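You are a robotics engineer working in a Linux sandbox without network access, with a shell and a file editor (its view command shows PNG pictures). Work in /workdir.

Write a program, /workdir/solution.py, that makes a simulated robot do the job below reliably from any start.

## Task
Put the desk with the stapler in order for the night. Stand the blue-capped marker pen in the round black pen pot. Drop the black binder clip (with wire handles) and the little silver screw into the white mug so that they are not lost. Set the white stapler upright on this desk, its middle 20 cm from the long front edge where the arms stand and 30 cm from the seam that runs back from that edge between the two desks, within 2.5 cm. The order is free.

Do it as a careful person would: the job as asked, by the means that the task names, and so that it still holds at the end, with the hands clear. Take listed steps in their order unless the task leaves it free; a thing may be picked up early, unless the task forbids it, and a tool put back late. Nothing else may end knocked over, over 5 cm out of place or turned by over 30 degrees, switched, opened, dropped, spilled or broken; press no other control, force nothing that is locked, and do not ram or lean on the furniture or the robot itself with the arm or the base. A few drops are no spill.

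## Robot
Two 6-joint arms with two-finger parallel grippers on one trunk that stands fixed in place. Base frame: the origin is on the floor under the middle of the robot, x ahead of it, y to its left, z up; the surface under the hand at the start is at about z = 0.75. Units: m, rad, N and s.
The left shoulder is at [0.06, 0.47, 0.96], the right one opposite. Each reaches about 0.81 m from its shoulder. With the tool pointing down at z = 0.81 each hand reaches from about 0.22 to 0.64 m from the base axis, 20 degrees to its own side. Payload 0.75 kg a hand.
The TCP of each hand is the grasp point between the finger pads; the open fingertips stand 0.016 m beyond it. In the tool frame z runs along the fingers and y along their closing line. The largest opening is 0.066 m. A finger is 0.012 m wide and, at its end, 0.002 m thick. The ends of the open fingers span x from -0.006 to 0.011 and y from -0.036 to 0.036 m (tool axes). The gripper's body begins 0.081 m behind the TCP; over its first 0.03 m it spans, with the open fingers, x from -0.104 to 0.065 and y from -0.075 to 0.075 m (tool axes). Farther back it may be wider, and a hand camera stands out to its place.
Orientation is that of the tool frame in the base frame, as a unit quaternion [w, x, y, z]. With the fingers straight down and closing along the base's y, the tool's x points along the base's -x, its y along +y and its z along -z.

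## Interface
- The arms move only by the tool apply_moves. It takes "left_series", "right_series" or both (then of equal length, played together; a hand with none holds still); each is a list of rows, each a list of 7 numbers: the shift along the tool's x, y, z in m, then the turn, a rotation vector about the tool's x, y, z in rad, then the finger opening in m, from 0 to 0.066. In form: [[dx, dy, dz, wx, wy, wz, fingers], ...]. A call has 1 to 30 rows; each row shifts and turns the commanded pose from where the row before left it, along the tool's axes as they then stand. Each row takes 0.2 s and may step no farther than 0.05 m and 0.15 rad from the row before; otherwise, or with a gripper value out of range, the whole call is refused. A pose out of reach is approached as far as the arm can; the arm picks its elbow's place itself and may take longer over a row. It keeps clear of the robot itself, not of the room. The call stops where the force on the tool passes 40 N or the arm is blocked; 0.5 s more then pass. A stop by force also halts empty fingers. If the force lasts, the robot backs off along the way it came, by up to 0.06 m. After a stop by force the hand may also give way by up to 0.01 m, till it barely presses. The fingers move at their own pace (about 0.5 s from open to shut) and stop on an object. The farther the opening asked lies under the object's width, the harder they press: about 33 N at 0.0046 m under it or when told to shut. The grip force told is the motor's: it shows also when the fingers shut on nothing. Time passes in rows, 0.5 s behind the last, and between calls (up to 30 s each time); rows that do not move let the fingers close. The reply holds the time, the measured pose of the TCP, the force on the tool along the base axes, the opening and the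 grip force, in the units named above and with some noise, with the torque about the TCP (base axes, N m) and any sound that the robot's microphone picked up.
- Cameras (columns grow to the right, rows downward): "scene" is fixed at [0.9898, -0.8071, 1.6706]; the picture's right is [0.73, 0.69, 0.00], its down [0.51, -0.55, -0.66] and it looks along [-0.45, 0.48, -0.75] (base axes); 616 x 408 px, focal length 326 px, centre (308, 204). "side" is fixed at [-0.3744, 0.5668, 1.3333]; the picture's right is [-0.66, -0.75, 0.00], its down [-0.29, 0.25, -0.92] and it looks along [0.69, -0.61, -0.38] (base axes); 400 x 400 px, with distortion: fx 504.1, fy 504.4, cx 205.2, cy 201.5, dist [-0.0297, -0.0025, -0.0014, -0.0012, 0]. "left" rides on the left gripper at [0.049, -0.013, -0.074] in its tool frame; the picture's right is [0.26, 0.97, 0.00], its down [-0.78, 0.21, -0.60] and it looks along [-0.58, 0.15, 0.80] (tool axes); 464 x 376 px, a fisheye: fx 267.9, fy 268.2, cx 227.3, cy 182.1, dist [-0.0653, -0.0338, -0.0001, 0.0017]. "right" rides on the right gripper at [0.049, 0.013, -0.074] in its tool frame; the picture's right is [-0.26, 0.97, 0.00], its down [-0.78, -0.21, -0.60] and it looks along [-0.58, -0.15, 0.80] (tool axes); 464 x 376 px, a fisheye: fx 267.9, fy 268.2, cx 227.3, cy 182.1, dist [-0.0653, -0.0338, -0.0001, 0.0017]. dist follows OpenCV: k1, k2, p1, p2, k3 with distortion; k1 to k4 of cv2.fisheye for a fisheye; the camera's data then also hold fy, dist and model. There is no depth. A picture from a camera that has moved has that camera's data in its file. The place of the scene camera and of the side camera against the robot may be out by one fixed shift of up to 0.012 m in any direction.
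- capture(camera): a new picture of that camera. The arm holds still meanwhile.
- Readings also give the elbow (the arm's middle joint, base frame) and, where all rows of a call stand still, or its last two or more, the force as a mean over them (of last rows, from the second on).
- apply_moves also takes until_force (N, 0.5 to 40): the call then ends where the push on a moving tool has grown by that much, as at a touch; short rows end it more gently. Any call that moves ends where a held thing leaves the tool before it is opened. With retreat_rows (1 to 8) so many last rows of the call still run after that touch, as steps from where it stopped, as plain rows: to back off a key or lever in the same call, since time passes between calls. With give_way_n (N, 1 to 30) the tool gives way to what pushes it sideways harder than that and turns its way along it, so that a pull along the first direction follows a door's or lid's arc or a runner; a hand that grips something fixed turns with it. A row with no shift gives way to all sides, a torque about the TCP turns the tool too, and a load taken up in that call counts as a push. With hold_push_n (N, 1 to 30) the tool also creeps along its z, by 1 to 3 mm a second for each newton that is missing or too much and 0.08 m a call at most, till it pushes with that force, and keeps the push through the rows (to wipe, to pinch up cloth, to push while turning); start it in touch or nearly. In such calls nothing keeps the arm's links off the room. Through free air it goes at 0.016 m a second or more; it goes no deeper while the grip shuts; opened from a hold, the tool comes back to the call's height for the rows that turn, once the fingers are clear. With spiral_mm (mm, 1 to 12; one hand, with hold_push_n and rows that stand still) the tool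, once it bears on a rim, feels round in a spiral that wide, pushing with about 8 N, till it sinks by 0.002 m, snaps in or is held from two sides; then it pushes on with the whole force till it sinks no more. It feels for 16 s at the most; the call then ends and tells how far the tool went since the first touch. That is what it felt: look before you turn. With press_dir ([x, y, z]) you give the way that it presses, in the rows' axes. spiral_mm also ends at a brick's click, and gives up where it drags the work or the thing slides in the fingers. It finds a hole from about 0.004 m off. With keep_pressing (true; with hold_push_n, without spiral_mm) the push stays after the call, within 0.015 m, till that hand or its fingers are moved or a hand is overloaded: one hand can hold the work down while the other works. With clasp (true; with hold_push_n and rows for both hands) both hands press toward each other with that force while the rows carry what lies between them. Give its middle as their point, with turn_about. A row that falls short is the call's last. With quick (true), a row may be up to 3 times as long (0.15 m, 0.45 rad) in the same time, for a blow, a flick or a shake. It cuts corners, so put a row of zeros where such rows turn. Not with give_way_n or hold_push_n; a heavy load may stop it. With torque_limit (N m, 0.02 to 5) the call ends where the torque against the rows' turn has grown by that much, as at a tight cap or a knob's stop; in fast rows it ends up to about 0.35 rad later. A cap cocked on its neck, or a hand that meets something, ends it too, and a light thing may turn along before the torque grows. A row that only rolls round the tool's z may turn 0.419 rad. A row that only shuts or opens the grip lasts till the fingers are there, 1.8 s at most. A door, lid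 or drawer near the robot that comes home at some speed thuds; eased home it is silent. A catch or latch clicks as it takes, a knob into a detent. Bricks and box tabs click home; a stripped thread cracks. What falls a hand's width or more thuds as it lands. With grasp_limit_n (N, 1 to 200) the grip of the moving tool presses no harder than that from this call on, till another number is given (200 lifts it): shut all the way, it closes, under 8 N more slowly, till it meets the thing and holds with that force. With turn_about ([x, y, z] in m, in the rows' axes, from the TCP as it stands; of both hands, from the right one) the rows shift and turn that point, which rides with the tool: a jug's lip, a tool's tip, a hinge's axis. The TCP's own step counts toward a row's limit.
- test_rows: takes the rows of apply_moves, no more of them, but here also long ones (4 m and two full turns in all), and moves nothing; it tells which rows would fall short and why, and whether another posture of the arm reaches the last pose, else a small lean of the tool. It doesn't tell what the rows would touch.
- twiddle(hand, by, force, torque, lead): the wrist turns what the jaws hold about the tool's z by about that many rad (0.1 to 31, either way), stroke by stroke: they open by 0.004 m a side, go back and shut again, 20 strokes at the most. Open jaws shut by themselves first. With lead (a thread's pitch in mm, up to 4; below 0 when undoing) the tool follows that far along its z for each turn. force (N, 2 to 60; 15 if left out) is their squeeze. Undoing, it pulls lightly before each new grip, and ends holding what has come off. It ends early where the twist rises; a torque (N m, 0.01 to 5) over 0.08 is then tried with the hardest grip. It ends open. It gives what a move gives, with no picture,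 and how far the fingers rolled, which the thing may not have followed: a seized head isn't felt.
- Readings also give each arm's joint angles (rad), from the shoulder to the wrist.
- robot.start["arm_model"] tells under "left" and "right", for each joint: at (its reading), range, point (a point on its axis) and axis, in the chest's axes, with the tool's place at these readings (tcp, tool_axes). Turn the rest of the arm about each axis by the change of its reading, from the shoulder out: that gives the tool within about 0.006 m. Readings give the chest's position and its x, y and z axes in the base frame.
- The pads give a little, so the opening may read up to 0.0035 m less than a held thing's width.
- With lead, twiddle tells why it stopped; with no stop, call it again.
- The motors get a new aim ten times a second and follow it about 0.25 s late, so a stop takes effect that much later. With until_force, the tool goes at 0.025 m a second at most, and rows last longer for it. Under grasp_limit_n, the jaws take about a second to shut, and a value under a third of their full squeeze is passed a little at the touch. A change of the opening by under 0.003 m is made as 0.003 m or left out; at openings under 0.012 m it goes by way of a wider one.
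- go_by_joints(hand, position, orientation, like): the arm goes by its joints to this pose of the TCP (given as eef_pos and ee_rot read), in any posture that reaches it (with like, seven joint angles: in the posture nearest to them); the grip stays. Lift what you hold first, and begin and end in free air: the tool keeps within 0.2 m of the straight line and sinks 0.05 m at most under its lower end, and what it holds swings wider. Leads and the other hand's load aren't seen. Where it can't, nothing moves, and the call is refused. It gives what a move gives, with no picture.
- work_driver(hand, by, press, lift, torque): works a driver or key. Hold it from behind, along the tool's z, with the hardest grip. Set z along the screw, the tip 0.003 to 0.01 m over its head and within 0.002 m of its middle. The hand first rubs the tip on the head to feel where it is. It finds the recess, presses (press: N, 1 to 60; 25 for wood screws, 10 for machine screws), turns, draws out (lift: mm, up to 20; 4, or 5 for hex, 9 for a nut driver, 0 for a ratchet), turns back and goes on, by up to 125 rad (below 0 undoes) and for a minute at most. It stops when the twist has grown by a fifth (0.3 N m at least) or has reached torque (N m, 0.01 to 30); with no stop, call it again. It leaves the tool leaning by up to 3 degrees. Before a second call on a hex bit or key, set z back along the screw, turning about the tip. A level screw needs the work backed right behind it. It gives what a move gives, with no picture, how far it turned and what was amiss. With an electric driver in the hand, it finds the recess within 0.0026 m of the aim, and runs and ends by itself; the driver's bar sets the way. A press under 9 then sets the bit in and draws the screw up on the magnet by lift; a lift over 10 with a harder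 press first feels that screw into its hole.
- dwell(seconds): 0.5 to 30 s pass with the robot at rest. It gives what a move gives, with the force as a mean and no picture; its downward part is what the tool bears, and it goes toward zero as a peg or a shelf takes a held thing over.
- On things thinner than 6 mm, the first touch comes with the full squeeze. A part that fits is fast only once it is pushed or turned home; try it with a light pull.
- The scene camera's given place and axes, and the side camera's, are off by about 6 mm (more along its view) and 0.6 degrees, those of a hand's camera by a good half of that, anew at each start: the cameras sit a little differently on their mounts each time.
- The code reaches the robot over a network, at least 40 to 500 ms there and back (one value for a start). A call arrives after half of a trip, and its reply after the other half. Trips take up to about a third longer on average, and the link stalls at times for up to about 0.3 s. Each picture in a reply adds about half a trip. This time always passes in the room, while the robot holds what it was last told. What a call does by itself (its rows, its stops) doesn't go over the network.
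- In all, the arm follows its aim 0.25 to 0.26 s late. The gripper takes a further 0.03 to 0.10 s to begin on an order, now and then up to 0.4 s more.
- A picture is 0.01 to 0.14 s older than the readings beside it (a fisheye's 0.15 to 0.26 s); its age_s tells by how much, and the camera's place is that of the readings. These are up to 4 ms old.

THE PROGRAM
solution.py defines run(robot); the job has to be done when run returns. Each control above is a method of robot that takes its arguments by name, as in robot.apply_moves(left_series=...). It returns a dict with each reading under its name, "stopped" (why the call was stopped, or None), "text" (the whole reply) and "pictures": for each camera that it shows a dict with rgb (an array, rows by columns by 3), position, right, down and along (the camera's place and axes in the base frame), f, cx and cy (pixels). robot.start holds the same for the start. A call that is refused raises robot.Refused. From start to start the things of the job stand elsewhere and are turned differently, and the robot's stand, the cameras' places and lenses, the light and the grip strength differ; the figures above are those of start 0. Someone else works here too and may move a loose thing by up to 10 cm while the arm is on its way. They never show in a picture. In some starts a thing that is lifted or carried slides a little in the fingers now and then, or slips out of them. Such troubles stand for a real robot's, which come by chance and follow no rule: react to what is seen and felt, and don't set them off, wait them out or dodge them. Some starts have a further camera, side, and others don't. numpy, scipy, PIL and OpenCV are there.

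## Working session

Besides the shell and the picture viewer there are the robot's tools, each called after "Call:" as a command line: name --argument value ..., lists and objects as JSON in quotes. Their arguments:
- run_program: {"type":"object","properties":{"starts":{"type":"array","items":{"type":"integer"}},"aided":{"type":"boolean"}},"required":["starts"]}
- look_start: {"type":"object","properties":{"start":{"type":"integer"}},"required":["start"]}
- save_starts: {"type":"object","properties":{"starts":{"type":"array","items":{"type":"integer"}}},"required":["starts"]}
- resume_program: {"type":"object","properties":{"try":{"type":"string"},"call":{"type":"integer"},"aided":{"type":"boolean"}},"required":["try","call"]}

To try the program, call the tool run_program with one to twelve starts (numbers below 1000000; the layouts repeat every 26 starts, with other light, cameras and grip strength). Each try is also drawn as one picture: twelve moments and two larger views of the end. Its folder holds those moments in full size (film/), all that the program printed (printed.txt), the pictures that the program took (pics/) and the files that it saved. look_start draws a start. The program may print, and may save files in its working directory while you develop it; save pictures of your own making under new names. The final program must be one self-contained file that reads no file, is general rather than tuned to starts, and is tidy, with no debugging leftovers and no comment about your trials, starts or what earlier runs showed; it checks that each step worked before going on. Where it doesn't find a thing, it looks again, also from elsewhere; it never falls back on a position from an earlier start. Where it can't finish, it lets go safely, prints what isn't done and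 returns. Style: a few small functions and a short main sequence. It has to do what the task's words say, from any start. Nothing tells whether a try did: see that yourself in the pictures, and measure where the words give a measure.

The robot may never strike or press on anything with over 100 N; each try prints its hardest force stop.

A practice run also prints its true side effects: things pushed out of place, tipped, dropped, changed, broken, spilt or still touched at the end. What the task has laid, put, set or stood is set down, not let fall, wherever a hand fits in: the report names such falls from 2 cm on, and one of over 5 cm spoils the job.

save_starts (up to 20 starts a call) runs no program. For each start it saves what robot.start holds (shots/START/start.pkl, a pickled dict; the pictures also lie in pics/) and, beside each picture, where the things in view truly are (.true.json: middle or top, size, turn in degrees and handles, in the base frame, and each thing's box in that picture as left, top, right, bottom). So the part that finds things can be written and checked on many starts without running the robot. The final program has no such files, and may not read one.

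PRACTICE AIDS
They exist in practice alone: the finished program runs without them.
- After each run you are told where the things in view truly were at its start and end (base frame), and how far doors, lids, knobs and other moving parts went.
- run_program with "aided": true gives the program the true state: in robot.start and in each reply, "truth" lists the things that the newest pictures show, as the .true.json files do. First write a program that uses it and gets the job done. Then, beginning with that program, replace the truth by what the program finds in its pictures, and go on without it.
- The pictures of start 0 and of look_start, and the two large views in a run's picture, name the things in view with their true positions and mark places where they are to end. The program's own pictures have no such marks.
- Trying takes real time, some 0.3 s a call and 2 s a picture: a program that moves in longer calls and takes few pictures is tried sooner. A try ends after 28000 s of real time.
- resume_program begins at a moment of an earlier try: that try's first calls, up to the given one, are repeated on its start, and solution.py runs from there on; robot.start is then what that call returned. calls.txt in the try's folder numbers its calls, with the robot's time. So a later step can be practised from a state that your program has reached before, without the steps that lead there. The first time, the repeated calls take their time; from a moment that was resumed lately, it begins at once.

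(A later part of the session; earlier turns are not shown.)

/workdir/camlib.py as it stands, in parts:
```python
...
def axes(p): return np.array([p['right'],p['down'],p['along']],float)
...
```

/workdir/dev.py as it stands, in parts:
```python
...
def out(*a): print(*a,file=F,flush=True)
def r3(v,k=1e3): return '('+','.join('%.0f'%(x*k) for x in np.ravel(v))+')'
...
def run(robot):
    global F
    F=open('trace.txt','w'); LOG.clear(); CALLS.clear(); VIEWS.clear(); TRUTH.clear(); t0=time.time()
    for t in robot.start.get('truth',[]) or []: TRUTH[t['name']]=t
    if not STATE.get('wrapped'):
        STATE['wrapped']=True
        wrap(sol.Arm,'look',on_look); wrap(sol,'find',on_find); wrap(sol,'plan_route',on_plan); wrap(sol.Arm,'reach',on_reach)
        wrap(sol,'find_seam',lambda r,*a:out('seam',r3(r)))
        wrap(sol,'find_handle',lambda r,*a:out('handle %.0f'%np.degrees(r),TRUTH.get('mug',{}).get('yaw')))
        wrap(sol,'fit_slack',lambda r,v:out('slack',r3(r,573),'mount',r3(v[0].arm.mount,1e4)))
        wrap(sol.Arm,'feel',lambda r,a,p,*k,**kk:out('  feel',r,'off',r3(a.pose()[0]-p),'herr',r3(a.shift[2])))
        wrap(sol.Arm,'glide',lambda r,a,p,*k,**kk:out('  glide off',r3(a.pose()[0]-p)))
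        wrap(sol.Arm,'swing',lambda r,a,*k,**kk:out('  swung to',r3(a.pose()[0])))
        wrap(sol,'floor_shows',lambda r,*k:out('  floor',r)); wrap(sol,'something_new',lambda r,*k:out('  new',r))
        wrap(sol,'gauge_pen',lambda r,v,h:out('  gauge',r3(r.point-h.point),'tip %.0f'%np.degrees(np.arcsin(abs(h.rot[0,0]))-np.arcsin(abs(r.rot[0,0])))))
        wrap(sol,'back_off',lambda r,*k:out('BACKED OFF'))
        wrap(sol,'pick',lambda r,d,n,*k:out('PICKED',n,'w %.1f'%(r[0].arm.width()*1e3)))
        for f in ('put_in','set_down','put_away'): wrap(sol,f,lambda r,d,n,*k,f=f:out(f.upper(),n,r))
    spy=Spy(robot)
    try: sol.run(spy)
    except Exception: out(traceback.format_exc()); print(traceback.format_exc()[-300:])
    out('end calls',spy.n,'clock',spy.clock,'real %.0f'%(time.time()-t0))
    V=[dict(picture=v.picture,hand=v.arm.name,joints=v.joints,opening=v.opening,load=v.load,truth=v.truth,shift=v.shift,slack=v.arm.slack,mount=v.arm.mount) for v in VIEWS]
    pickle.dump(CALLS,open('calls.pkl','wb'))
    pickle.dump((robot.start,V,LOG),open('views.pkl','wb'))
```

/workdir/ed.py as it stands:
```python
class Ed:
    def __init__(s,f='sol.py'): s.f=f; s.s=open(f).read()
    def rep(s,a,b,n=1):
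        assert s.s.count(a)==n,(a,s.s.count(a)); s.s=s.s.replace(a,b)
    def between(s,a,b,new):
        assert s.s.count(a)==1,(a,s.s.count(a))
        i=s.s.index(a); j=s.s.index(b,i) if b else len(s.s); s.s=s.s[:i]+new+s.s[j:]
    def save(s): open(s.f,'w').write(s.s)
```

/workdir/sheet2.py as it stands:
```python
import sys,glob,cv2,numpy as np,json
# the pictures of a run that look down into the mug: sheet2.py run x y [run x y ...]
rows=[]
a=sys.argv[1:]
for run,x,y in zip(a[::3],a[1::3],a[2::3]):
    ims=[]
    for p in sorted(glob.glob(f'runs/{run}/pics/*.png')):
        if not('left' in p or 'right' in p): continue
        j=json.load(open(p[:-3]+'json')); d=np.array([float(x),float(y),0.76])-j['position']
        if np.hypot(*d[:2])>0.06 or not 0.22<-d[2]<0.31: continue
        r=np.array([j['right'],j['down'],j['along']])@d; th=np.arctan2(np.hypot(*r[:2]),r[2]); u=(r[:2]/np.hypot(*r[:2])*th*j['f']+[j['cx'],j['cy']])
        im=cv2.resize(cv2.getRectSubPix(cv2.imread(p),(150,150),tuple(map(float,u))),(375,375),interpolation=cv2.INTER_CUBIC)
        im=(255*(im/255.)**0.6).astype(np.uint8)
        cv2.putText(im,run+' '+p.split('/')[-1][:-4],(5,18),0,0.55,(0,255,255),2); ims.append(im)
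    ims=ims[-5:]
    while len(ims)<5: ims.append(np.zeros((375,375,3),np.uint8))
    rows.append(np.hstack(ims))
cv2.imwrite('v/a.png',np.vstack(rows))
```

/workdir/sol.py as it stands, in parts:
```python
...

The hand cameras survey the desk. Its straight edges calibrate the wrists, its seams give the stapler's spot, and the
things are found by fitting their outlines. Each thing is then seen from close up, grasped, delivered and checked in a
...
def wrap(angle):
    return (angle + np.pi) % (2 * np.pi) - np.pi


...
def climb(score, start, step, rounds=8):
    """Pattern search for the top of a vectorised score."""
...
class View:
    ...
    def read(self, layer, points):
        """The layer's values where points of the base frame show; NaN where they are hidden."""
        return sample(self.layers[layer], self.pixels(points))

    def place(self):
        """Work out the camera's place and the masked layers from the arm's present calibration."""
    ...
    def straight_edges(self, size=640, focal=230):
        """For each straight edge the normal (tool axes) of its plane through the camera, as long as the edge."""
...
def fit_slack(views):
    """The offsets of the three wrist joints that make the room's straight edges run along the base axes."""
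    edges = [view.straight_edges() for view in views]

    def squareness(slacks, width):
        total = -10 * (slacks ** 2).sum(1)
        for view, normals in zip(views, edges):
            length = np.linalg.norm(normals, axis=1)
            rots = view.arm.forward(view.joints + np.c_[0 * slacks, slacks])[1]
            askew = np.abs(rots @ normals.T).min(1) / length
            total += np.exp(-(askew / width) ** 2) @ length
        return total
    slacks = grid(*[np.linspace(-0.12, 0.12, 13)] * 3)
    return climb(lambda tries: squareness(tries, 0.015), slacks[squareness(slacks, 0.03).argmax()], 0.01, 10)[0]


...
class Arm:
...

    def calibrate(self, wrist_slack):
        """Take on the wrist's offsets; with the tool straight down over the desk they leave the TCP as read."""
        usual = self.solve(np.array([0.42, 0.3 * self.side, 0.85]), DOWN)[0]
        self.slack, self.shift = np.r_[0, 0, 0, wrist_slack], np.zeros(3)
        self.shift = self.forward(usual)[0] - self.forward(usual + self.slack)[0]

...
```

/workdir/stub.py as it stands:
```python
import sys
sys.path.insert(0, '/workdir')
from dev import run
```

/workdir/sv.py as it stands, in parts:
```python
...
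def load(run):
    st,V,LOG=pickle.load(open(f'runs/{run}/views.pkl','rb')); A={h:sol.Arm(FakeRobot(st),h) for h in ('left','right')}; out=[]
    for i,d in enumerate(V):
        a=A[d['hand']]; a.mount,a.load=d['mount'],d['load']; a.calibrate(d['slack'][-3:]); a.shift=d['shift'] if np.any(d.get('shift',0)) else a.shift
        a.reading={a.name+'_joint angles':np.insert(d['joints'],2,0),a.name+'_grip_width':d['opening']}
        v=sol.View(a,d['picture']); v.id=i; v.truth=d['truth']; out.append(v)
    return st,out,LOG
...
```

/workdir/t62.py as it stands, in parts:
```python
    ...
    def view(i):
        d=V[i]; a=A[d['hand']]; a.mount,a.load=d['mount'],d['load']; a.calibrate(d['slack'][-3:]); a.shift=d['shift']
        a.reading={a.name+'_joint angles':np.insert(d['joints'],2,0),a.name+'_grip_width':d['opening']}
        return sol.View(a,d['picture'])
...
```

```bash
cd /workdir && python - <<'E'
from ed import Ed
e=Ed()
e.rep('''    """The offsets of the three wrist joints that make the room's straight edges run along the base axes."""
    edges = [view.straight_edges() for view in views]
''','''    """The offsets of the joints that make the room's straight edges run along the base axes.

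    Those of the wrist are sought; that of the waist goes against the forearm's roll, which keeps the TCP in place."""
    edges = [view.straight_edges() for view in views]
    spread = np.c_[np.diag([-0.4, 0, 0]), np.eye(3)]
''')
e.rep('''view.joints + np.c_[0 * slacks, slacks])[1]''','''view.joints + slacks @ spread)[1]''')
e.rep('''    return climb(lambda tries: squareness(tries, 0.015), slacks[squareness(slacks, 0.03).argmax()], 0.01, 10)[0]
''','''    rough = slacks[squareness(slacks, 0.03).argmax()]
    return climb(lambda tries: squareness(tries, 0.015), rough, 0.01, 10)[0] @ spread
''')
e.rep('''    def calibrate(self, wrist_slack):
        """Take on the wrist's offsets;''','''    def calibrate(self, slack):
        """Take on the joints' offsets;''')
e.rep('''self.slack, self.shift = np.r_[0, 0, 0, wrist_slack], np.zeros(3)''','''self.slack, self.shift = slack, np.zeros(3)''')
e.rep('''Its straight edges calibrate the wrists,''','''Its straight edges calibrate the arms,''')
e.save()
s=open('sv.py').read().replace("a.calibrate(d['slack'][-3:])","a.calibrate(d['slack'])"); open('sv.py','w').write(s)
s=open('dev.py').read().replace("        wrap(sol,'back_off'","        wrap(sol,'fit_stapler',lambda r,v,p:out('  stapler close',v.id,'%.2f'%r[1],r3(r[0]-p)))\n        wrap(sol,'back_off'"); open('dev.py','w').write(s)
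E
awk 'length>120' sol.py; diff sol_v13.py sol.py | grep -c '^>' ; cp stub.py solution.py
```

```text
33
```

Call:
run_program --starts '[322,20,325,319]'

```text
start 322: the program ran to its end; ended at 469 s after 380 calls; force stops 0; side effects: none; picture: runs/046_start322/film.png
truly, at the start (base frame, m): marker pen middle [0.244, 0.085, 0.759], turned 109.0 degrees; pen pot middle [0.355, -0.097, 0.799], turned -71.0 degrees; furniture screw middle [0.355, 0.335, 0.756], turned -66.0 degrees; mug middle [0.451, 0.238, 0.797], turned 171.0 degrees; binder clip middle [0.554, 0.082, 0.758], turned 103.0 degrees; stapler middle [0.57, 0.238, 0.763], turned -81.0 degrees; front right desk top [0.39, -0.15, 0.75], turned -90.0 degrees; stapler arm middle [0.57, 0.237, 0.792], turned to 0.0 degrees (shut 0.0, open 7.0); phone stand cradle middle [0.658, 0.062, 0.787], turned to 0.0 degrees (shut 0.0, open 50.0)
truly, at the end (base frame, m): marker pen middle [0.353, -0.099, 0.822], turned -38.0 degrees; pen pot middle [0.355, -0.097, 0.799], turned -71.0 degrees; furniture screw middle [0.49, 0.242, 0.761], turned 103.0 degrees; mug middle [0.451, 0.238, 0.797], turned 171.0 degrees; binder clip middle [0.471, 0.238, 0.773], turned 1.0 degrees; stapler middle [0.293, 0.153, 0.763], turned 165.0 degrees; front right desk top [0.39, -0.15, 0.75], turned -90.0 degrees
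truly, parts that move: stapler arm turns from 0 (shut) to 7 (open) degrees: 0 at the start, 0 to 0 on the way, 0 at the end; phone stand cradle turns from 0 (shut) to 50 (open) degrees: 0 at the start, 0 to 0 on the way, 0 at the end; ball head thumb screw turns from 0 (shut) to 180 (open) degrees: 0 at the start, 0 to 0 on the way, 0 at the end; ball head camera plate turns from 0 (shut) to 120 (open) degrees: -0 at the start, -0 to -0 on the way, -0 at the end; clamp jaw slides from 0 (shut) to 32 (open) mm: -0 at the start, -0 to -0 on the way, -0 at the end; staple magazine turns from 0 (shut) to 6 (open) degrees: -0 at the start, -0 to -0 on the way, -0 at the end
the pen is not where it was

start 20: the program ran to its end; ended at 362 s after 314 calls; force stops 0; side effects: none; picture: runs/046_start20/film.png
truly, at the start (base frame, m): marker pen middle [0.276, -0.123, 0.759], turned 143.0 degrees; pen pot middle [0.411, -0.238, 0.799], turned 29.0 degrees; furniture screw middle [0.283, 0.378, 0.756], turned 116.0 degrees; mug middle [0.433, 0.333, 0.797], turned 50.0 degrees; binder clip middle [0.428, 0.016, 0.758], turned -78.0 degrees; stapler middle [0.568, 0.093, 0.763], turned -81.0 degrees; front right desk top [0.39, -0.2, 0.75], turned -90.0 degrees; stapler arm middle [0.568, 0.092, 0.792], turned to 0.0 degrees (shut 0.0, open 7.0); staple magazine middle [0.567, 0.095, 0.771], turned to -0.0 degrees (shut 0.0, open 6.0); phone stand cradle middle [0.658, 0.012, 0.787], turned to 0.0 degrees (shut 0.0, open 50.0); phone stand middle [0.654, 0.009, 0.76], turned -81.0 degrees; ball head thumb screw middle [0.646, 0.139, 0.768], turned to 0.0 degrees (shut 0.0, open 180.0); camera ball head middle [0.644, 0.111, 0.767], turned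 -90.0 degrees; ball head camera plate middle [0.667, 0.092, 0.767], turned to -0.0 degrees (shut 0.0, open 120.0)
truly, at the end (base frame, m): marker pen middle [0.414, -0.235, 0.822], turned -62.0 degrees; pen pot middle [0.411, -0.238, 0.799], turned 29.0 degrees; furniture screw middle [0.424, 0.334, 0.761], turned 45.0 degrees; mug middle [0.433, 0.333, 0.797], turned 50.0 degrees; binder clip middle [0.421, 0.306, 0.782], turned -46.0 degrees; stapler middle [0.298, 0.103, 0.763], turned -149.0 degrees; front right desk top [0.39, -0.2, 0.75], turned -90.0 degrees
truly, parts that move: stapler arm turns from 0 (shut) to 7 (open) degrees: 0 at the start, 0 to 0.3 on the way, 0 at the end; staple magazine turns from 0 (shut) to 6 (open) degrees: -0 at the start, -0 to -0 on the way, -0 at the end; phone stand cradle turns from 0 (shut) to 50 (open) degrees: 0 at the start, 0 to 0 on the way, 0 at the end; ball head thumb screw turns from 0 (shut) to 180 (open) degrees: 0 at the start, 0 to 0 on the way, 0 at the end; ball head camera plate turns from 0 (shut) to 120 (open) degrees: -0 at the start, -0 to -0 on the way, -0 at the end; clamp jaw slides from 0 (shut) to 32 (open) mm: -0 at the start, -0 to -0 on the way, -0 at the end

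start 325: the program ran to its end; ended at 405 s after 353 calls; force stops 0; side effects: none; picture: runs/046_start325/film.png
truly, at the start (base frame, m): marker pen middle [0.274, -0.118, 0.759], turned -137.0 degrees; pen pot middle [0.443, -0.15, 0.799], turned 102.0 degrees; furniture screw middle [0.386, 0.254, 0.756], turned 153.0 degrees; mug middle [0.638, 0.274, 0.797], turned -33.0 degrees; binder clip middle [0.487, -0.058, 0.758], turned 92.0 degrees; stapler middle [0.675, 0.124, 0.763], turned -81.0 degrees; front right desk top [0.49, -0.2, 0.75], turned -90.0 degrees
truly, at the end (base frame, m): marker pen middle [0.448, -0.149, 0.822], turned -36.0 degrees; pen pot middle [0.443, -0.15, 0.799], turned 102.0 degrees; mug middle [0.638, 0.274, 0.797], turned -33.0 degrees; binder clip middle [0.624, 0.282, 0.765], turned 112.0 degrees; stapler middle [0.402, 0.103, 0.763], turned -137.0 degrees; front right desk top [0.49, -0.2, 0.75], turned -90.0 degrees
truly, parts that move: stapler arm turns from 0 (shut) to 7 (open) degrees: 0 at the start, 0 to 0 on the way, 0 at the end; staple magazine turns from 0 (shut) to 6 (open) degrees: -0 at the start, -0 to -0 on the way, -0 at the end; ball head thumb screw turns from 0 (shut) to 180 (open) degrees: 0 at the start, 0 to 0 on the way, 0 at the end; ball head camera plate turns from 0 (shut) to 120 (open) degrees: -0 at the start, -0 to -0 on the way, -0 at the end; clamp jaw slides from 0 (shut) to 32 (open) mm: -0 at the start, -0 to -0 on the way, -0 at the end; phone stand cradle turns from 0 (shut) to 50 (open) degrees: 0 at the start, 0 to 0 on the way, 0 at the end

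start 319: the program ran to its end; ended at 392 s after 334 calls; force stops 0; side effects: none; picture: runs/046_start319/film.png
truly, at the start (base frame, m): marker pen middle [0.34, -0.039, 0.759], turned -101.0 degrees; pen pot middle [0.607, -0.022, 0.799], turned 107.0 degrees; furniture screw middle [0.237, 0.395, 0.756], turned 32.0 degrees; mug middle [0.378, 0.379, 0.797], turned 11.0 degrees; binder clip middle [0.463, 0.176, 0.758], turned -157.0 degrees; stapler middle [0.617, 0.193, 0.763], turned -81.0 degrees; front right desk top [0.44, -0.1, 0.75], turned -90.0 degrees; stapler arm middle [0.617, 0.192, 0.792], turned to 0.0 degrees (shut 0.0, open 7.0); staple magazine middle [0.616, 0.195, 0.771], turned to -0.0 degrees (shut 0.0, open 6.0)
truly, at the end (base frame, m): marker pen middle [0.607, -0.017, 0.822], turned 33.0 degrees; pen pot middle [0.607, -0.022, 0.799], turned 107.0 degrees; furniture screw middle [0.37, 0.375, 0.761], turned -3.0 degrees; mug middle [0.379, 0.379, 0.797], turned 11.0 degrees; binder clip middle [0.362, 0.379, 0.773], turned -179.0 degrees; stapler middle [0.355, 0.201, 0.763], turned -151.0 degrees; front right desk top [0.44, -0.1, 0.75], turned -90.0 degrees; stapler arm middle [0.354, 0.2, 0.792], turned to 0.0 degrees (shut 0.0, open 7.0)
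truly, parts that move: stapler arm turns from 0 (shut) to 7 (open) degrees: 0 at the start, 0 to 0 on the way, 0 at the end; staple magazine turns from 0 (shut) to 6 (open) degrees: -0 at the start, -0 to -0 on the way, -0 at the end; ball head thumb screw turns from 0 (shut) to 180 (open) degrees: 0 at the start, 0 to 0 on the way, 0 at the end; phone stand cradle turns from 0 (shut) to 50 (open) degrees: 0 at the start, 0 to 0 on the way, 0 at the end; ball head camera plate turns from 0 (shut) to 120 (open) degrees: -0 at the start, -0 to -0 on the way, -0 at the end; clamp jaw slides from 0 (shut) to 32 (open) mm: -0 at the start, -0 to -0 on the way, -0 at the end
```

```bash
cd /workdir && cp sol_v13.py solution.py; for r in runs/046_*; do echo $r; grep "RETRY\|stapler\|seam\|slack" $r/trace.txt | cut -c1-100 | tr '\n' ';'; echo; done
```

```text
runs/046_start20
slack (28,0,0,-70,21,14) mount (485,-124,-727);slack (-14,0,0,35,2,-31) mount (435,133,-674);seam (404);seam (706);  find stapler 0 12 -> (565,98) (280) score 0.68 next 0.26 ;seam (407);seam (710);  find stapler 33 3 -> (559,93) (280) score 0.81 next 0.29 ;PLAN stapler left cost 0.83 point (-10,0,13) tilt 24 roll 0 (556,111,768) None;  stapler close 36 0.79 (3,1,0);  stapler close 37 0.60 (1,0,0);PICKED stapler w 31.0;SET_DOWN stapler None;  find stapler 38 3 -> (289,105) (212) score 0.79 next 0.41 ;PUT_AWAY stapler True;
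runs/046_start319
slack (-7,0,0,17,33,19) mount (493,-121,-707);slack (-4,0,0,9,14,17) mount (495,144,-762);seam (495);seam (763);  find stapler 0 12 -> (614,188) (280) score 0.89 next 0.32 ;seam (495);seam (766);  find stapler 33 3 -> (617,186) (281) score 0.84 next 0.34 ;PLAN stapler left cost 1.02 point (-10,0,13) tilt 24 roll 0 (613,203,768) None;  stapler close 36 0.85 (2,0,0);  stapler close 37 0.59 (1,0,0);PICKED stapler w 30.8;SET_DOWN stapler None;  find stapler 38 3 -> (351,193) (209) score 0.67 next 0.28 ;PUT_AWAY stapler True;
runs/046_start322
slack (30,0,0,-74,8,-0) mount (522,-119,-754);slack (-4,0,0,10,-14,30) mount (477,102,-696);seam (455);seam (710);  find stapler 0 12 -> (566,242) (280) score 0.91 next 0.28 ;seam (456);seam (708);RETRY in pick the pen is not where it was;  find stapler 18 12 -> (565,243) (280) score 0.94 next 0.26 ;  find stapler 48 3 -> (561,240) (279) score 0.90 next 0.27 ;PLAN stapler left cost 1.38 point (-10,0,13) tilt 32 roll -0 (558,258,767) None;  stapler close 51 0.79 (2,0,0);  stapler close 52 0.75 (1,0,0);PICKED stapler w 31.0;SET_DOWN stapler None;  find stapler 53 3 -> (287,161) (165) score 0.66 next 0.31 ;PUT_AWAY stapler True;
runs/046_start325
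slack (7,0,0,-18,7,-6) mount (486,-70,-725);slack (-15,0,0,37,20,-4) mount (493,155,-770);seam (402);seam (808);  find stapler 0 12 -> (669,128) (281) score 0.87 next 0.52 ;seam (400);seam (814);  find stapler 33 3 -> (675,122) (281) score 0.79 next 0.38 ;PLAN stapler left cost 6.44 point (-10,0,13) tilt -32 roll 22 (670,130,778) None;  stapler close 36 0.72 (-4,-1,0);  stapler close 37 0.48 (-2,-0,0);PICKED stapler w 31.6;SET_DOWN stapler None;  find stapler 38 3 -> (400,106) (224) score 0.65 next 0.15 ;PUT_AWAY stapler True;
```

```bash
cd /workdir && python - <<'E'
from ed import Ed
e=Ed()
e.rep("np.diag([-0.4, 0, 0])","np.diag([-0.3, 0, 0])")
e.rep("Those of the wrist are sought; that of the waist goes against the forearm's roll, which keeps the TCP in place.","Those of the wrist are sought. The TCP lies about where it is read, so the waist's goes against the forearm's.")
e.save()
E
awk 'length>120' sol.py; cp sol.py sol_v14.py; cp sol.py solution.py; diff sol_v13.py sol.py
```

```text
3c3
< The hand cameras survey the desk. Its straight edges calibrate the wrists, its seams give the stapler's spot, and the
---
> The hand cameras survey the desk. Its straight edges calibrate the arms, its seams give the stapler's spot, and the
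192c192,194
<     """The offsets of the three wrist joints that make the room's straight edges run along the base axes."""
---
>     """The offsets of the joints that make the room's straight edges run along the base axes.
> 
>     Those of the wrist are sought. The TCP lies about where it is read, so the waist's goes against the forearm's."""
193a196
>     spread = np.c_[np.diag([-0.3, 0, 0]), np.eye(3)]
199c202
<             rots = view.arm.forward(view.joints + np.c_[0 * slacks, slacks])[1]
---
>             rots = view.arm.forward(view.joints + slacks @ spread)[1]
204c207,208
<     return climb(lambda tries: squareness(tries, 0.015), slacks[squareness(slacks, 0.03).argmax()], 0.01, 10)[0]
---
>     rough = slacks[squareness(slacks, 0.03).argmax()]
>     return climb(lambda tries: squareness(tries, 0.015), rough, 0.01, 10)[0] @ spread
359a364,375
> def fit_stapler(view, pose):
>     """Where across this pose the stapler stands, with a score. White on white, only parts of its long edges show."""
>     x, _, z, _ = np.linspace(LID[1:-2], LID[2:-1], 11)[1::2].reshape(-1, 4).T
>     y = np.arange(-62, 63) / 1000
>     shades = view.read("grey", placed(np.dstack(np.broadcast_arrays(x, y[:, None], z)), pose))
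>     steps = np.tanh((shades[6:] - shades[:-6]) / 0.1)
>     rise, fall = (np.nansum(votes.clip(0), 1) / (np.isfinite(votes).sum(1) + 2) for votes in (steps, -steps))
>     scores = gaussian_filter1d(np.minimum(rise[:-28], fall[28:]), 1)
>     middle = np.array([[0, y[17:-17][scores.argmax()], 0]])
>     return np.r_[placed(middle, pose)[0, :2], pose[2]], scores.max()
> 
> 
408,409c424,425
<     def calibrate(self, wrist_slack):
<         """Take on the wrist's offsets; with the tool straight down over the desk they leave the TCP as read."""
---
>     def calibrate(self, slack):
>         """Take on the joints' offsets; with the tool straight down over the desk they leave the TCP as read."""
411c427
<         self.slack, self.shift = np.r_[0, 0, 0, wrist_slack], np.zeros(3)
---
>         self.slack, self.shift = slack, np.zeros(3)
474c490
<         stall = 1 if np.linalg.norm(self.pose()[0] - before) < 0.005 else 0.4
---
>         stall = 1 if np.linalg.norm(self.pose()[0] - before) < 0.005 else 0.2
787c803,804
<     stops = np.stack([positions, positions + 0.025 * UP, positions - 0.09 * rots[..., 2]], 1)
---
>     above = 0.05 if name == "stapler" else 0.025
>     stops = np.stack([positions, positions + above * UP, positions - 0.09 * rots[..., 2]], 1)
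867,869c884
<     """Refine a thing's pose from a close picture.
< 
<     Of the stapler, white on white, only the long edges show. The screw's yaw is 0 till it is seen from this close."""
---
>     """Refine a thing's pose from a close picture. The screw's yaw is 0 till it is seen from this close."""
872,874c887,888
<         poses = known + np.outer(np.arange(-0.015, 0.015, 0.001), [-np.sin(known[2]), np.cos(known[2]), 0])
<         scores = gaussian_filter1d(likeness(view, name, poses)[0], 1)
<         desk.at[name], there = poses[scores.argmax()], scores.max() > 0.12
---
>         desk.at[name], score = fit_stapler(view, known)
>         there = score > 0.2 + 10 * apart(desk.at[name], known)
917,920c931,933
<     if name != "stapler":
<         aim_at(desk, arm, name)
<         stops, rot = follow(grasp, desk.at[name])
<         arm.glide(stops[1], rot)
---
>     aim_at(desk, arm, name)
>     stops, rot = follow(grasp, desk.at[name])
>     arm.glide(stops[1], rot)
931c944
<     arm.glide(stops[1], rot)
---
>     arm.glide(stops[0] + 0.025 * UP, rot)
```

Call:
run_program --starts '[328,329,330,331,332,333,334,335,336,337]'

```text
start 328: the program ran to its end; ended at 546 s after 442 calls; force stops 1, the hardest at 40 N; side effects: none; picture: runs/047_start328/film.png
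truly, at the start (base frame, m): marker pen middle [0.283, -0.051, 0.759], turned 45.0 degrees; pen pot middle [0.48, -0.257, 0.799], turned -51.0 degrees; furniture screw middle [0.223, 0.201, 0.756], turned -73.0 degrees; mug middle [0.382, 0.258, 0.797], turned -146.0 degrees; binder clip middle [0.461, 0.122, 0.758], turned 104.0 degrees; stapler middle [0.569, 0.056, 0.763], turned -81.0 degrees; front right desk top [0.39, -0.2, 0.75], turned -90.0 degrees; stapler arm middle [0.569, 0.055, 0.792], turned to 0.0 degrees (shut 0.0, open 7.0); staple magazine middle [0.568, 0.058, 0.771], turned to -0.0 degrees (shut 0.0, open 6.0); ball head thumb screw middle [0.646, 0.14, 0.768], turned to 0.0 degrees (shut 0.0, open 180.0); camera ball head middle [0.643, 0.111, 0.767], turned -90.0 degrees; ball head camera plate middle [0.667, 0.092, 0.767], turned to -0.0 degrees (shut 0.0, open 120.0); phone stand cradle middle [0.658, 0.012, 0.787], turned to 0.0 degrees (shut 0.0, open 50.0); phone stand middle [0.654, 0.009, 0.76], turned -81.0 degrees
truly, at the end (base frame, m): marker pen middle [0.48, -0.256, 0.822], turned -172.0 degrees; pen pot middle [0.48, -0.257, 0.799], turned -51.0 degrees; mug middle [0.382, 0.258, 0.797], turned -146.0 degrees; binder clip middle [0.39, 0.267, 0.765], turned 115.0 degrees; stapler middle [0.297, 0.1, 0.763], turned -167.0 degrees; front right desk top [0.39, -0.2, 0.75], turned -90.0 degrees
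truly, parts that move: stapler arm turns from 0 (shut) to 7 (open) degrees: 0 at the start, 0 to 0 on the way, 0 at the end; staple magazine turns from 0 (shut) to 6 (open) degrees: -0 at the start, -0 to -0 on the way, -0 at the end; ball head thumb screw turns from 0 (shut) to 180 (open) degrees: 0 at the start, 0 to 0 on the way, 0 at the end; ball head camera plate turns from 0 (shut) to 120 (open) degrees: -0 at the start, -0 to -0 on the way, -0 at the end; phone stand cradle turns from 0 (shut) to 50 (open) degrees: 0 at the start, 0 to 0 on the way, 0 at the end; clamp jaw slides from 0 (shut) to 32 (open) mm: -0 at the start, -0 to -0 on the way, -0 at the end
the clip is not where it was
the stapler is not where it was

start 329: the program ran to its end; ended at 393 s after 318 calls; force stops 0; side effects: none; picture: runs/047_start329/film.png
truly, at the start (base frame, m): marker pen middle [0.312, -0.193, 0.759], turned 6.0 degrees; pen pot middle [0.541, -0.066, 0.799], turned -58.0 degrees; furniture screw middle [0.315, 0.342, 0.756], turned -169.0 degrees; mug middle [0.47, 0.375, 0.797], turned 145.0 degrees; binder clip middle [0.387, 0.031, 0.758], turned -116.0 degrees; stapler middle [0.618, 0.22, 0.763], turned -81.0 degrees; front right desk top [0.44, -0.15, 0.75], turned -90.0 degrees; stapler arm middle [0.618, 0.219, 0.792], turned to 0.0 degrees (shut 0.0, open 7.0); staple magazine middle [0.617, 0.222, 0.771], turned to -0.0 degrees (shut 0.0, open 6.0); phone stand cradle middle [0.708, 0.062, 0.787], turned to 0.0 degrees (shut 0.0, open 50.0)
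truly, at the end (base frame, m): marker pen middle [0.545, -0.065, 0.822], turned -3.0 degrees; pen pot middle [0.541, -0.066, 0.799], turned -58.0 degrees; furniture screw middle [0.459, 0.358, 0.763], turned 172.0 degrees; mug middle [0.47, 0.375, 0.797], turned 145.0 degrees; binder clip middle [0.486, 0.366, 0.782], turned 7.0 degrees; stapler middle [0.35, 0.152, 0.763], turned -150.0 degrees; front right desk top [0.44, -0.15, 0.75], turned -90.0 degrees
truly, parts that move: stapler arm turns from 0 (shut) to 7 (open) degrees: 0 at the start, 0 to 0 on the way, 0 at the end; staple magazine turns from 0 (shut) to 6 (open) degrees: -0 at the start, -0 to -0 on the way, -0 at the end; phone stand cradle turns from 0 (shut) to 50 (open) degrees: 0 at the start, 0 to 0 on the way, 0 at the end; ball head thumb screw turns from 0 (shut) to 180 (open) degrees: 0 at the start, 0 to 0 on the way, 0 at the end; ball head camera plate turns from 0 (shut) to 120 (open) degrees: -0 at the start, -0 to -0 on the way, -0 at the end; clamp jaw slides from 0 (shut) to 32 (open) mm: -0 at the start, -0 to -0 on the way, -0 at the end

start 330: the program ran to its end; ended at 393 s after 330 calls; force stops 0; side effects: none; picture: runs/047_start330/film.png
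truly, at the start (base frame, m): marker pen middle [0.254, -0.048, 0.759], turned 102.0 degrees; pen pot middle [0.389, -0.122, 0.799], turned 154.0 degrees; furniture screw middle [0.364, 0.423, 0.756], turned 165.0 degrees; mug middle [0.467, 0.457, 0.797], turned 154.0 degrees; binder clip middle [0.416, 0.16, 0.758], turned 126.0 degrees; stapler middle [0.57, 0.272, 0.763], turned -81.0 degrees; front right desk top [0.39, -0.1, 0.75], turned -90.0 degrees; phone clamp middle [0.642, -0.246, 0.763], turned -91.0 degrees
truly, at the end (base frame, m): marker pen middle [0.388, -0.119, 0.822], turned -18.0 degrees; pen pot middle [0.389, -0.122, 0.799], turned 154.0 degrees; furniture screw middle [0.419, 0.396, 0.761], turned 86.0 degrees; mug middle [0.409, 0.421, 0.797], turned 155.0 degrees; binder clip middle [0.423, 0.409, 0.772], turned -176.0 degrees; stapler middle [0.303, 0.201, 0.763], turned -105.0 degrees; front right desk top [0.39, -0.1, 0.75], turned -90.0 degrees; stapler arm middle [0.302, 0.2, 0.792], turned to 0.0 degrees (shut 0.0, open 7.0)
truly, parts that move: stapler arm turns from 0 (shut) to 7 (open) degrees: 0 at the start, 0 to 0 on the way, 0 at the end; staple magazine turns from 0 (shut) to 6 (open) degrees: -0 at the start, -0 to -0 on the way, -0 at the end; ball head thumb screw turns from 0 (shut) to 180 (open) degrees: 0 at the start, 0 to 0 on the way, 0 at the end; phone stand cradle turns from 0 (shut) to 50 (open) degrees: 0 at the start, 0 to 0 on the way, 0 at the end; ball head camera plate turns from 0 (shut) to 120 (open) degrees: -0 at the start, -0 to -0 on the way, -0 at the end; clamp jaw slides from 0 (shut) to 32 (open) mm: -0 at the start, -0 to -0 on the way, -0 at the end

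start 331: the program ran to its end; ended at 639 s after 411 calls; force stops 0; side effects: none; picture: runs/047_start331/film.png
truly, at the start (base frame, m): marker pen middle [0.277, -0.043, 0.759], turned 59.0 degrees; pen pot middle [0.579, -0.029, 0.799], turned -25.0 degrees; furniture screw middle [0.246, 0.437, 0.756], turned -33.0 degrees; mug middle [0.395, 0.429, 0.797], turned -108.0 degrees; binder clip middle [0.385, 0.138, 0.758], turned 27.0 degrees; stapler middle [0.622, 0.191, 0.763], turned -81.0 degrees; front right desk top [0.44, -0.1, 0.75], turned -90.0 degrees; stapler arm middle [0.622, 0.19, 0.792], turned to 0.0 degrees (shut 0.0, open 7.0); staple magazine middle [0.621, 0.193, 0.771], turned to -0.0 degrees (shut 0.0, open 6.0)
truly, at the end (base frame, m): marker pen middle [0.586, -0.032, 0.822], turned 95.0 degrees; pen pot middle [0.579, -0.029, 0.799], turned -24.0 degrees; furniture screw middle [0.309, 0.456, 0.761], turned -44.0 degrees; mug middle [0.308, 0.432, 0.797], turned -108.0 degrees; binder clip middle [0.308, 0.451, 0.773], turned 74.0 degrees; stapler middle [0.34, 0.2, 0.763], turned -165.0 degrees; front right desk top [0.44, -0.1, 0.75], turned -90.0 degrees; stapler arm middle [0.338, 0.199, 0.792], turned to 0.0 degrees (shut 0.0, open 7.0)
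truly, parts that move: stapler arm turns from 0 (shut) to 7 (open) degrees: 0 at the start, 0 to 0 on the way, 0 at the end; staple magazine turns from 0 (shut) to 6 (open) degrees: -0 at the start, -0 to -0 on the way, -0 at the end; ball head thumb screw turns from 0 (shut) to 180 (open) degrees: 0 at the start, 0 to 0 on the way, 0 at the end; phone stand cradle turns from 0 (shut) to 50 (open) degrees: 0 at the start, 0 to 0 on the way, 0 at the end; ball head camera plate turns from 0 (shut) to 120 (open) degrees: -0 at the start, -0 to -0 on the way, -0 at the end; clamp jaw slides from 0 (shut) to 32 (open) mm: -0 at the start, -0 to -0 on the way, -0 at the end
the left arm was stopped: stopped (left hand): the held thing left the tool; the commanded pose is now the measured one

start 332: the program ran to its end; ended at 449 s after 320 calls; force stops 0; side effects: none; picture: runs/047_start332/film.png
truly, at the start (base frame, m): marker pen middle [0.276, -0.123, 0.759], turned 143.0 degrees; pen pot middle [0.411, -0.238, 0.799], turned 29.0 degrees; furniture screw middle [0.283, 0.378, 0.756], turned 116.0 degrees; mug middle [0.433, 0.333, 0.797], turned 50.0 degrees; binder clip middle [0.428, 0.016, 0.758], turned -78.0 degrees; stapler middle [0.568, 0.093, 0.763], turned -81.0 degrees; front right desk top [0.39, -0.2, 0.75], turned -90.0 degrees; stapler arm middle [0.568, 0.092, 0.792], turned to 0.0 degrees (shut 0.0, open 7.0); staple magazine middle [0.567, 0.095, 0.771], turned to -0.0 degrees (shut 0.0, open 6.0); phone stand cradle middle [0.658, 0.012, 0.787], turned to 0.0 degrees (shut 0.0, open 50.0); phone stand middle [0.654, 0.009, 0.76], turned -81.0 degrees; camera ball head middle [0.644, 0.111, 0.767], turned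 -90.0 degrees; ball head thumb screw middle [0.646, 0.139, 0.768], turned to 0.0 degrees (shut 0.0, open 180.0); ball head camera plate middle [0.667, 0.092, 0.767], turned to -0.0 degrees (shut 0.0, open 120.0)
truly, at the end (base frame, m): marker pen middle [0.411, -0.235, 0.822], turned -51.0 degrees; pen pot middle [0.411, -0.238, 0.799], turned 29.0 degrees; furniture screw middle [0.43, 0.341, 0.761], turned -8.0 degrees; mug middle [0.433, 0.333, 0.797], turned 50.0 degrees; binder clip middle [0.42, 0.307, 0.775], turned -8.0 degrees; stapler middle [0.303, 0.099, 0.763], turned -150.0 degrees; front right desk top [0.39, -0.2, 0.75], turned -90.0 degrees
truly, parts that move: stapler arm turns from 0 (shut) to 7 (open) degrees: 0 at the start, 0 to 0 on the way, 0 at the end; staple magazine turns from 0 (shut) to 6 (open) degrees: -0 at the start, -0 to -0 on the way, -0 at the end; phone stand cradle turns from 0 (shut) to 50 (open) degrees: 0 at the start, 0 to 0 on the way, 0 at the end; ball head thumb screw turns from 0 (shut) to 180 (open) degrees: 0 at the start, 0 to 0 on the way, 0 at the end; ball head camera plate turns from 0 (shut) to 120 (open) degrees: -0 at the start, -0 to -0 on the way, -0 at the end; clamp jaw slides from 0 (shut) to 32 (open) mm: -0 at the start, -0 to -0 on the way, -0 at the end

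start 333: the program ran to its end; ended at 493 s after 419 calls; force stops 0; side effects: none; picture: runs/047_start333/film.png
truly, at the start (base frame, m): marker pen middle [0.264, -0.078, 0.759], turned 144.0 degrees; pen pot middle [0.508, 0.023, 0.799], turned -8.0 degrees; furniture screw middle [0.301, 0.302, 0.756], turned -158.0 degrees; mug middle [0.533, 0.421, 0.797], turned -166.0 degrees; binder clip middle [0.333, 0.13, 0.758], turned -163.0 degrees; stapler middle [0.619, 0.226, 0.763], turned -81.0 degrees; front right desk top [0.44, -0.1, 0.75], turned -90.0 degrees
truly, at the end (base frame, m): marker pen middle [0.511, 0.024, 0.822], turned -18.0 degrees; pen pot middle [0.508, 0.023, 0.799], turned -8.0 degrees; furniture screw middle [0.561, 0.411, 0.761], turned 141.0 degrees; mug middle [0.533, 0.421, 0.797], turned -166.0 degrees; binder clip middle [0.538, 0.427, 0.782], turned 163.0 degrees; stapler middle [0.356, 0.2, 0.763], turned -120.0 degrees; front right desk top [0.44, -0.1, 0.75], turned -90.0 degrees; stapler arm middle [0.355, 0.198, 0.792], turned to -0.0 degrees (shut 0.0, open 7.0)
truly, parts that move: stapler arm turns from 0 (shut) to 7 (open) degrees: 0 at the start, -0.1 to 0.3 on the way, -0 at the end; staple magazine turns from 0 (shut) to 6 (open) degrees: -0 at the start, -0 to -0 on the way, -0 at the end; ball head thumb screw turns from 0 (shut) to 180 (open) degrees: 0 at the start, 0 to 0 on the way, 0 at the end; phone stand cradle turns from 0 (shut) to 50 (open) degrees: 0 at the start, 0 to 0 on the way, 0 at the end; ball head camera plate turns from 0 (shut) to 120 (open) degrees: -0 at the start, -0 to -0 on the way, -0 at the end; clamp jaw slides from 0 (shut) to 32 (open) mm: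 -0 at the start, -0 to -0 on the way, -0 at the end
the left arm was stopped: stopped in row 16 (left hand): the held thing left the tool; the commanded pose is now the measured one

start 334: the program ran to its end; ended at 785 s after 550 calls; force stops 2, the hardest at 40 N; side effects: none; picture: runs/047_start334/film.png
truly, at the start (base frame, m): marker pen middle [0.308, -0.19, 0.759], turned 159.0 degrees; pen pot middle [0.597, -0.125, 0.799], turned 77.0 degrees; furniture screw middle [0.282, 0.209, 0.756], turned -148.0 degrees; mug middle [0.515, 0.178, 0.797], turned 19.0 degrees; binder clip middle [0.389, 0.06, 0.758], turned -30.0 degrees; stapler middle [0.636, 0.126, 0.763], turned -81.0 degrees; front right desk top [0.44, -0.15, 0.75], turned -90.0 degrees; stapler arm middle [0.636, 0.124, 0.792], turned to 0.0 degrees (shut 0.0, open 7.0); staple magazine middle [0.636, 0.127, 0.771], turned to -0.0 degrees (shut 0.0, open 6.0); camera ball head middle [0.694, 0.161, 0.767], turned -90.0 degrees; ball head thumb screw middle [0.696, 0.189, 0.768], turned to 0.0 degrees (shut 0.0, open 180.0); phone stand cradle middle [0.708, 0.062, 0.787], turned to 0.0 degrees (shut 0.0, open 50.0); ball head camera plate middle [0.717, 0.142, 0.767], turned to -0.0 degrees (shut 0.0, open 120.0)
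truly, at the end (base frame, m): marker pen middle [0.604, -0.124, 0.822], turned -66.0 degrees; pen pot middle [0.597, -0.125, 0.799], turned 77.0 degrees; furniture screw middle [0.5, 0.172, 0.761], turned 39.0 degrees; mug middle [0.512, 0.177, 0.797], turned 18.0 degrees; binder clip middle [0.478, 0.171, 0.782], turned -104.0 degrees; stapler middle [0.352, 0.148, 0.763], turned -88.0 degrees; front right desk top [0.44, -0.15, 0.75], turned -90.0 degrees
truly, parts that move: stapler arm turns from 0 (shut) to 7 (open) degrees: 0 at the start, 0 to 0 on the way, 0 at the end; staple magazine turns from 0 (shut) to 6 (open) degrees: -0 at the start, -0 to -0 on the way, -0 at the end; ball head thumb screw turns from 0 (shut) to 180 (open) degrees: 0 at the start, 0 to 0 on the way, 0 at the end; phone stand cradle turns from 0 (shut) to 50 (open) degrees: 0 at the start, 0 to 0 on the way, 0 at the end; ball head camera plate turns from 0 (shut) to 120 (open) degrees: -0 at the start, -0 to -0 on the way, 0 at the end; clamp jaw slides from 0 (shut) to 32 (open) mm: -0 at the start, -0 to -0 on the way, -0 at the end
the pen is not where it was
the fingers came down on something
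the fingers came down on something

start 335: the program ran to its end; ended at 406 s after 324 calls; force stops 0; side effects: none; picture: runs/047_start335/film.png
truly, at the start (base frame, m): marker pen middle [0.295, -0.064, 0.759], turned -112.0 degrees; pen pot middle [0.612, -0.08, 0.799], turned -127.0 degrees; furniture screw middle [0.246, 0.349, 0.756], turned 173.0 degrees; mug middle [0.496, 0.189, 0.797], turned -62.0 degrees; binder clip middle [0.373, 0.036, 0.758], turned 103.0 degrees; stapler middle [0.625, 0.281, 0.763], turned -81.0 degrees; front right desk top [0.44, -0.1, 0.75], turned -90.0 degrees; stapler arm middle [0.625, 0.28, 0.792], turned to 0.0 degrees (shut 0.0, open 7.0); staple magazine middle [0.624, 0.283, 0.771], turned to -0.0 degrees (shut 0.0, open 6.0)
truly, at the end (base frame, m): marker pen middle [0.616, -0.081, 0.822], turned -116.0 degrees; pen pot middle [0.612, -0.08, 0.799], turned -127.0 degrees; furniture screw middle [0.501, 0.195, 0.761], turned -24.0 degrees; mug middle [0.496, 0.189, 0.797], turned -62.0 degrees; binder clip middle [0.482, 0.203, 0.765], turned 162.0 degrees; stapler middle [0.352, 0.196, 0.763], turned -91.0 degrees; front right desk top [0.44, -0.1, 0.75], turned -90.0 degrees; stapler arm middle [0.352, 0.194, 0.792], turned to 0.0 degrees (shut 0.0, open 7.0)
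truly, parts that move: stapler arm turns from 0 (shut) to 7 (open) degrees: 0 at the start, 0 to 0 on the way, 0 at the end; staple magazine turns from 0 (shut) to 6 (open) degrees: -0 at the start, -0 to -0 on the way, -0 at the end; ball head thumb screw turns from 0 (shut) to 180 (open) degrees: 0 at the start, 0 to 0 on the way, 0 at the end; phone stand cradle turns from 0 (shut) to 50 (open) degrees: 0 at the start, 0 to 0 on the way, 0 at the end; ball head camera plate turns from 0 (shut) to 120 (open) degrees: -0 at the start, -0 to -0 on the way, -0 at the end; clamp jaw slides from 0 (shut) to 32 (open) mm: -0 at the start, -0 to -0 on the way, -0 at the end

start 336: the program ran to its end; ended at 506 s after 317 calls; force stops 2, the hardest at 41 N; side effects: none; picture: runs/047_start336/film.png
truly, at the start (base frame, m): marker pen middle [0.325, -0.079, 0.759], turned -125.0 degrees; pen pot middle [0.448, -0.148, 0.799], turned -59.0 degrees; furniture screw middle [0.369, 0.374, 0.756], turned 87.0 degrees; mug middle [0.491, 0.208, 0.797], turned -169.0 degrees; binder clip middle [0.365, 0.093, 0.758], turned 15.0 degrees; stapler middle [0.619, 0.13, 0.763], turned -81.0 degrees; front right desk top [0.44, -0.15, 0.75], turned -90.0 degrees; stapler arm middle [0.619, 0.129, 0.792], turned to 0.0 degrees (shut 0.0, open 7.0); staple magazine middle [0.618, 0.132, 0.771], turned to -0.0 degrees (shut 0.0, open 6.0); phone stand cradle middle [0.708, 0.062, 0.787], turned to 0.0 degrees (shut 0.0, open 50.0)
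truly, at the end (base frame, m): marker pen middle [0.448, -0.148, 0.822], turned -73.0 degrees; pen pot middle [0.448, -0.148, 0.799], turned -59.0 degrees; furniture screw middle [0.512, 0.208, 0.763], turned 67.0 degrees; mug middle [0.491, 0.209, 0.797], turned -169.0 degrees; binder clip middle [0.512, 0.213, 0.767], turned 54.0 degrees; stapler middle [0.349, 0.149, 0.763], turned -120.0 degrees; front right desk top [0.44, -0.15, 0.75], turned -90.0 degrees
truly, parts that move: stapler arm turns from 0 (shut) to 7 (open) degrees: 0 at the start, 0 to 0 on the way, 0 at the end; staple magazine turns from 0 (shut) to 6 (open) degrees: -0 at the start, -0 to -0 on the way, -0 at the end; phone stand cradle turns from 0 (shut) to 50 (open) degrees: 0 at the start, 0 to 0 on the way, 0 at the end; ball head thumb screw turns from 0 (shut) to 180 (open) degrees: 0 at the start, 0 to 0 on the way, 0 at the end; ball head camera plate turns from 0 (shut) to 120 (open) degrees: -0 at the start, -0 to -0 on the way, -0 at the end; clamp jaw slides from 0 (shut) to 32 (open) mm: -0 at the start, -0 to -0 on the way, -0 at the end

start 337: the program ran to its end; ended at 411 s after 339 calls; force stops 0; side effects: none; picture: runs/047_start337/film.png
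truly, at the start (base frame, m): marker pen middle [0.344, 0.043, 0.759], turned 61.0 degrees; pen pot middle [0.459, -0.073, 0.799], turned -94.0 degrees; furniture screw middle [0.443, 0.338, 0.756], turned 28.0 degrees; mug middle [0.596, 0.332, 0.797], turned -35.0 degrees; binder clip middle [0.463, 0.04, 0.758], turned 46.0 degrees; stapler middle [0.674, 0.14, 0.763], turned -81.0 degrees; front right desk top [0.49, -0.1, 0.75], turned -90.0 degrees
truly, at the end (base frame, m): marker pen middle [0.463, -0.073, 0.822], turned 2.0 degrees; pen pot middle [0.459, -0.073, 0.799], turned -94.0 degrees; furniture screw middle [0.573, 0.317, 0.762], turned 82.0 degrees; mug middle [0.596, 0.332, 0.797], turned -35.0 degrees; binder clip middle [0.578, 0.337, 0.765], turned 89.0 degrees; stapler middle [0.401, 0.199, 0.763], turned -151.0 degrees; front right desk top [0.49, -0.1, 0.75], turned -90.0 degrees
truly, parts that move: stapler arm turns from 0 (shut) to 7 (open) degrees: 0 at the start, 0 to 0 on the way, 0 at the end; staple magazine turns from 0 (shut) to 6 (open) degrees: -0 at the start, -0 to -0 on the way, -0 at the end; ball head thumb screw turns from 0 (shut) to 180 (open) degrees: 0 at the start, 0 to 0 on the way, 0 at the end; ball head camera plate turns from 0 (shut) to 120 (open) degrees: -0 at the start, -0 to -0 on the way, -0 at the end; phone stand cradle turns from 0 (shut) to 50 (open) degrees: 0 at the start, 0 to 0 on the way, 0 at the end; clamp jaw slides from 0 (shut) to 32 (open) mm: -0 at the start, -0 to -0 on the way, -0 at the end
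```

```bash
cd /workdir && python sheet2.py 047_start328 0.398 0.269 047_start329 0.486 0.364 && python - <<'E'
import cv2,numpy as np
a=cv2.imread('v/a.png'); a=cv2.resize(a,(1280,512),interpolation=cv2.INTER_AREA)
f=[cv2.imread(f'runs/047_start{k}/film.png')[:600] for k in (331,333,334)]
a=np.vstack([a,np.zeros((88,1280,3),np.uint8)])
im=np.vstack([np.hstack([a,f[0]]),np.hstack(f[1:])]); im=(255*(im/255.)**0.8).astype(np.uint8)
cv2.imwrite('v/a.png',im)
E
```

```text
(no output)
```

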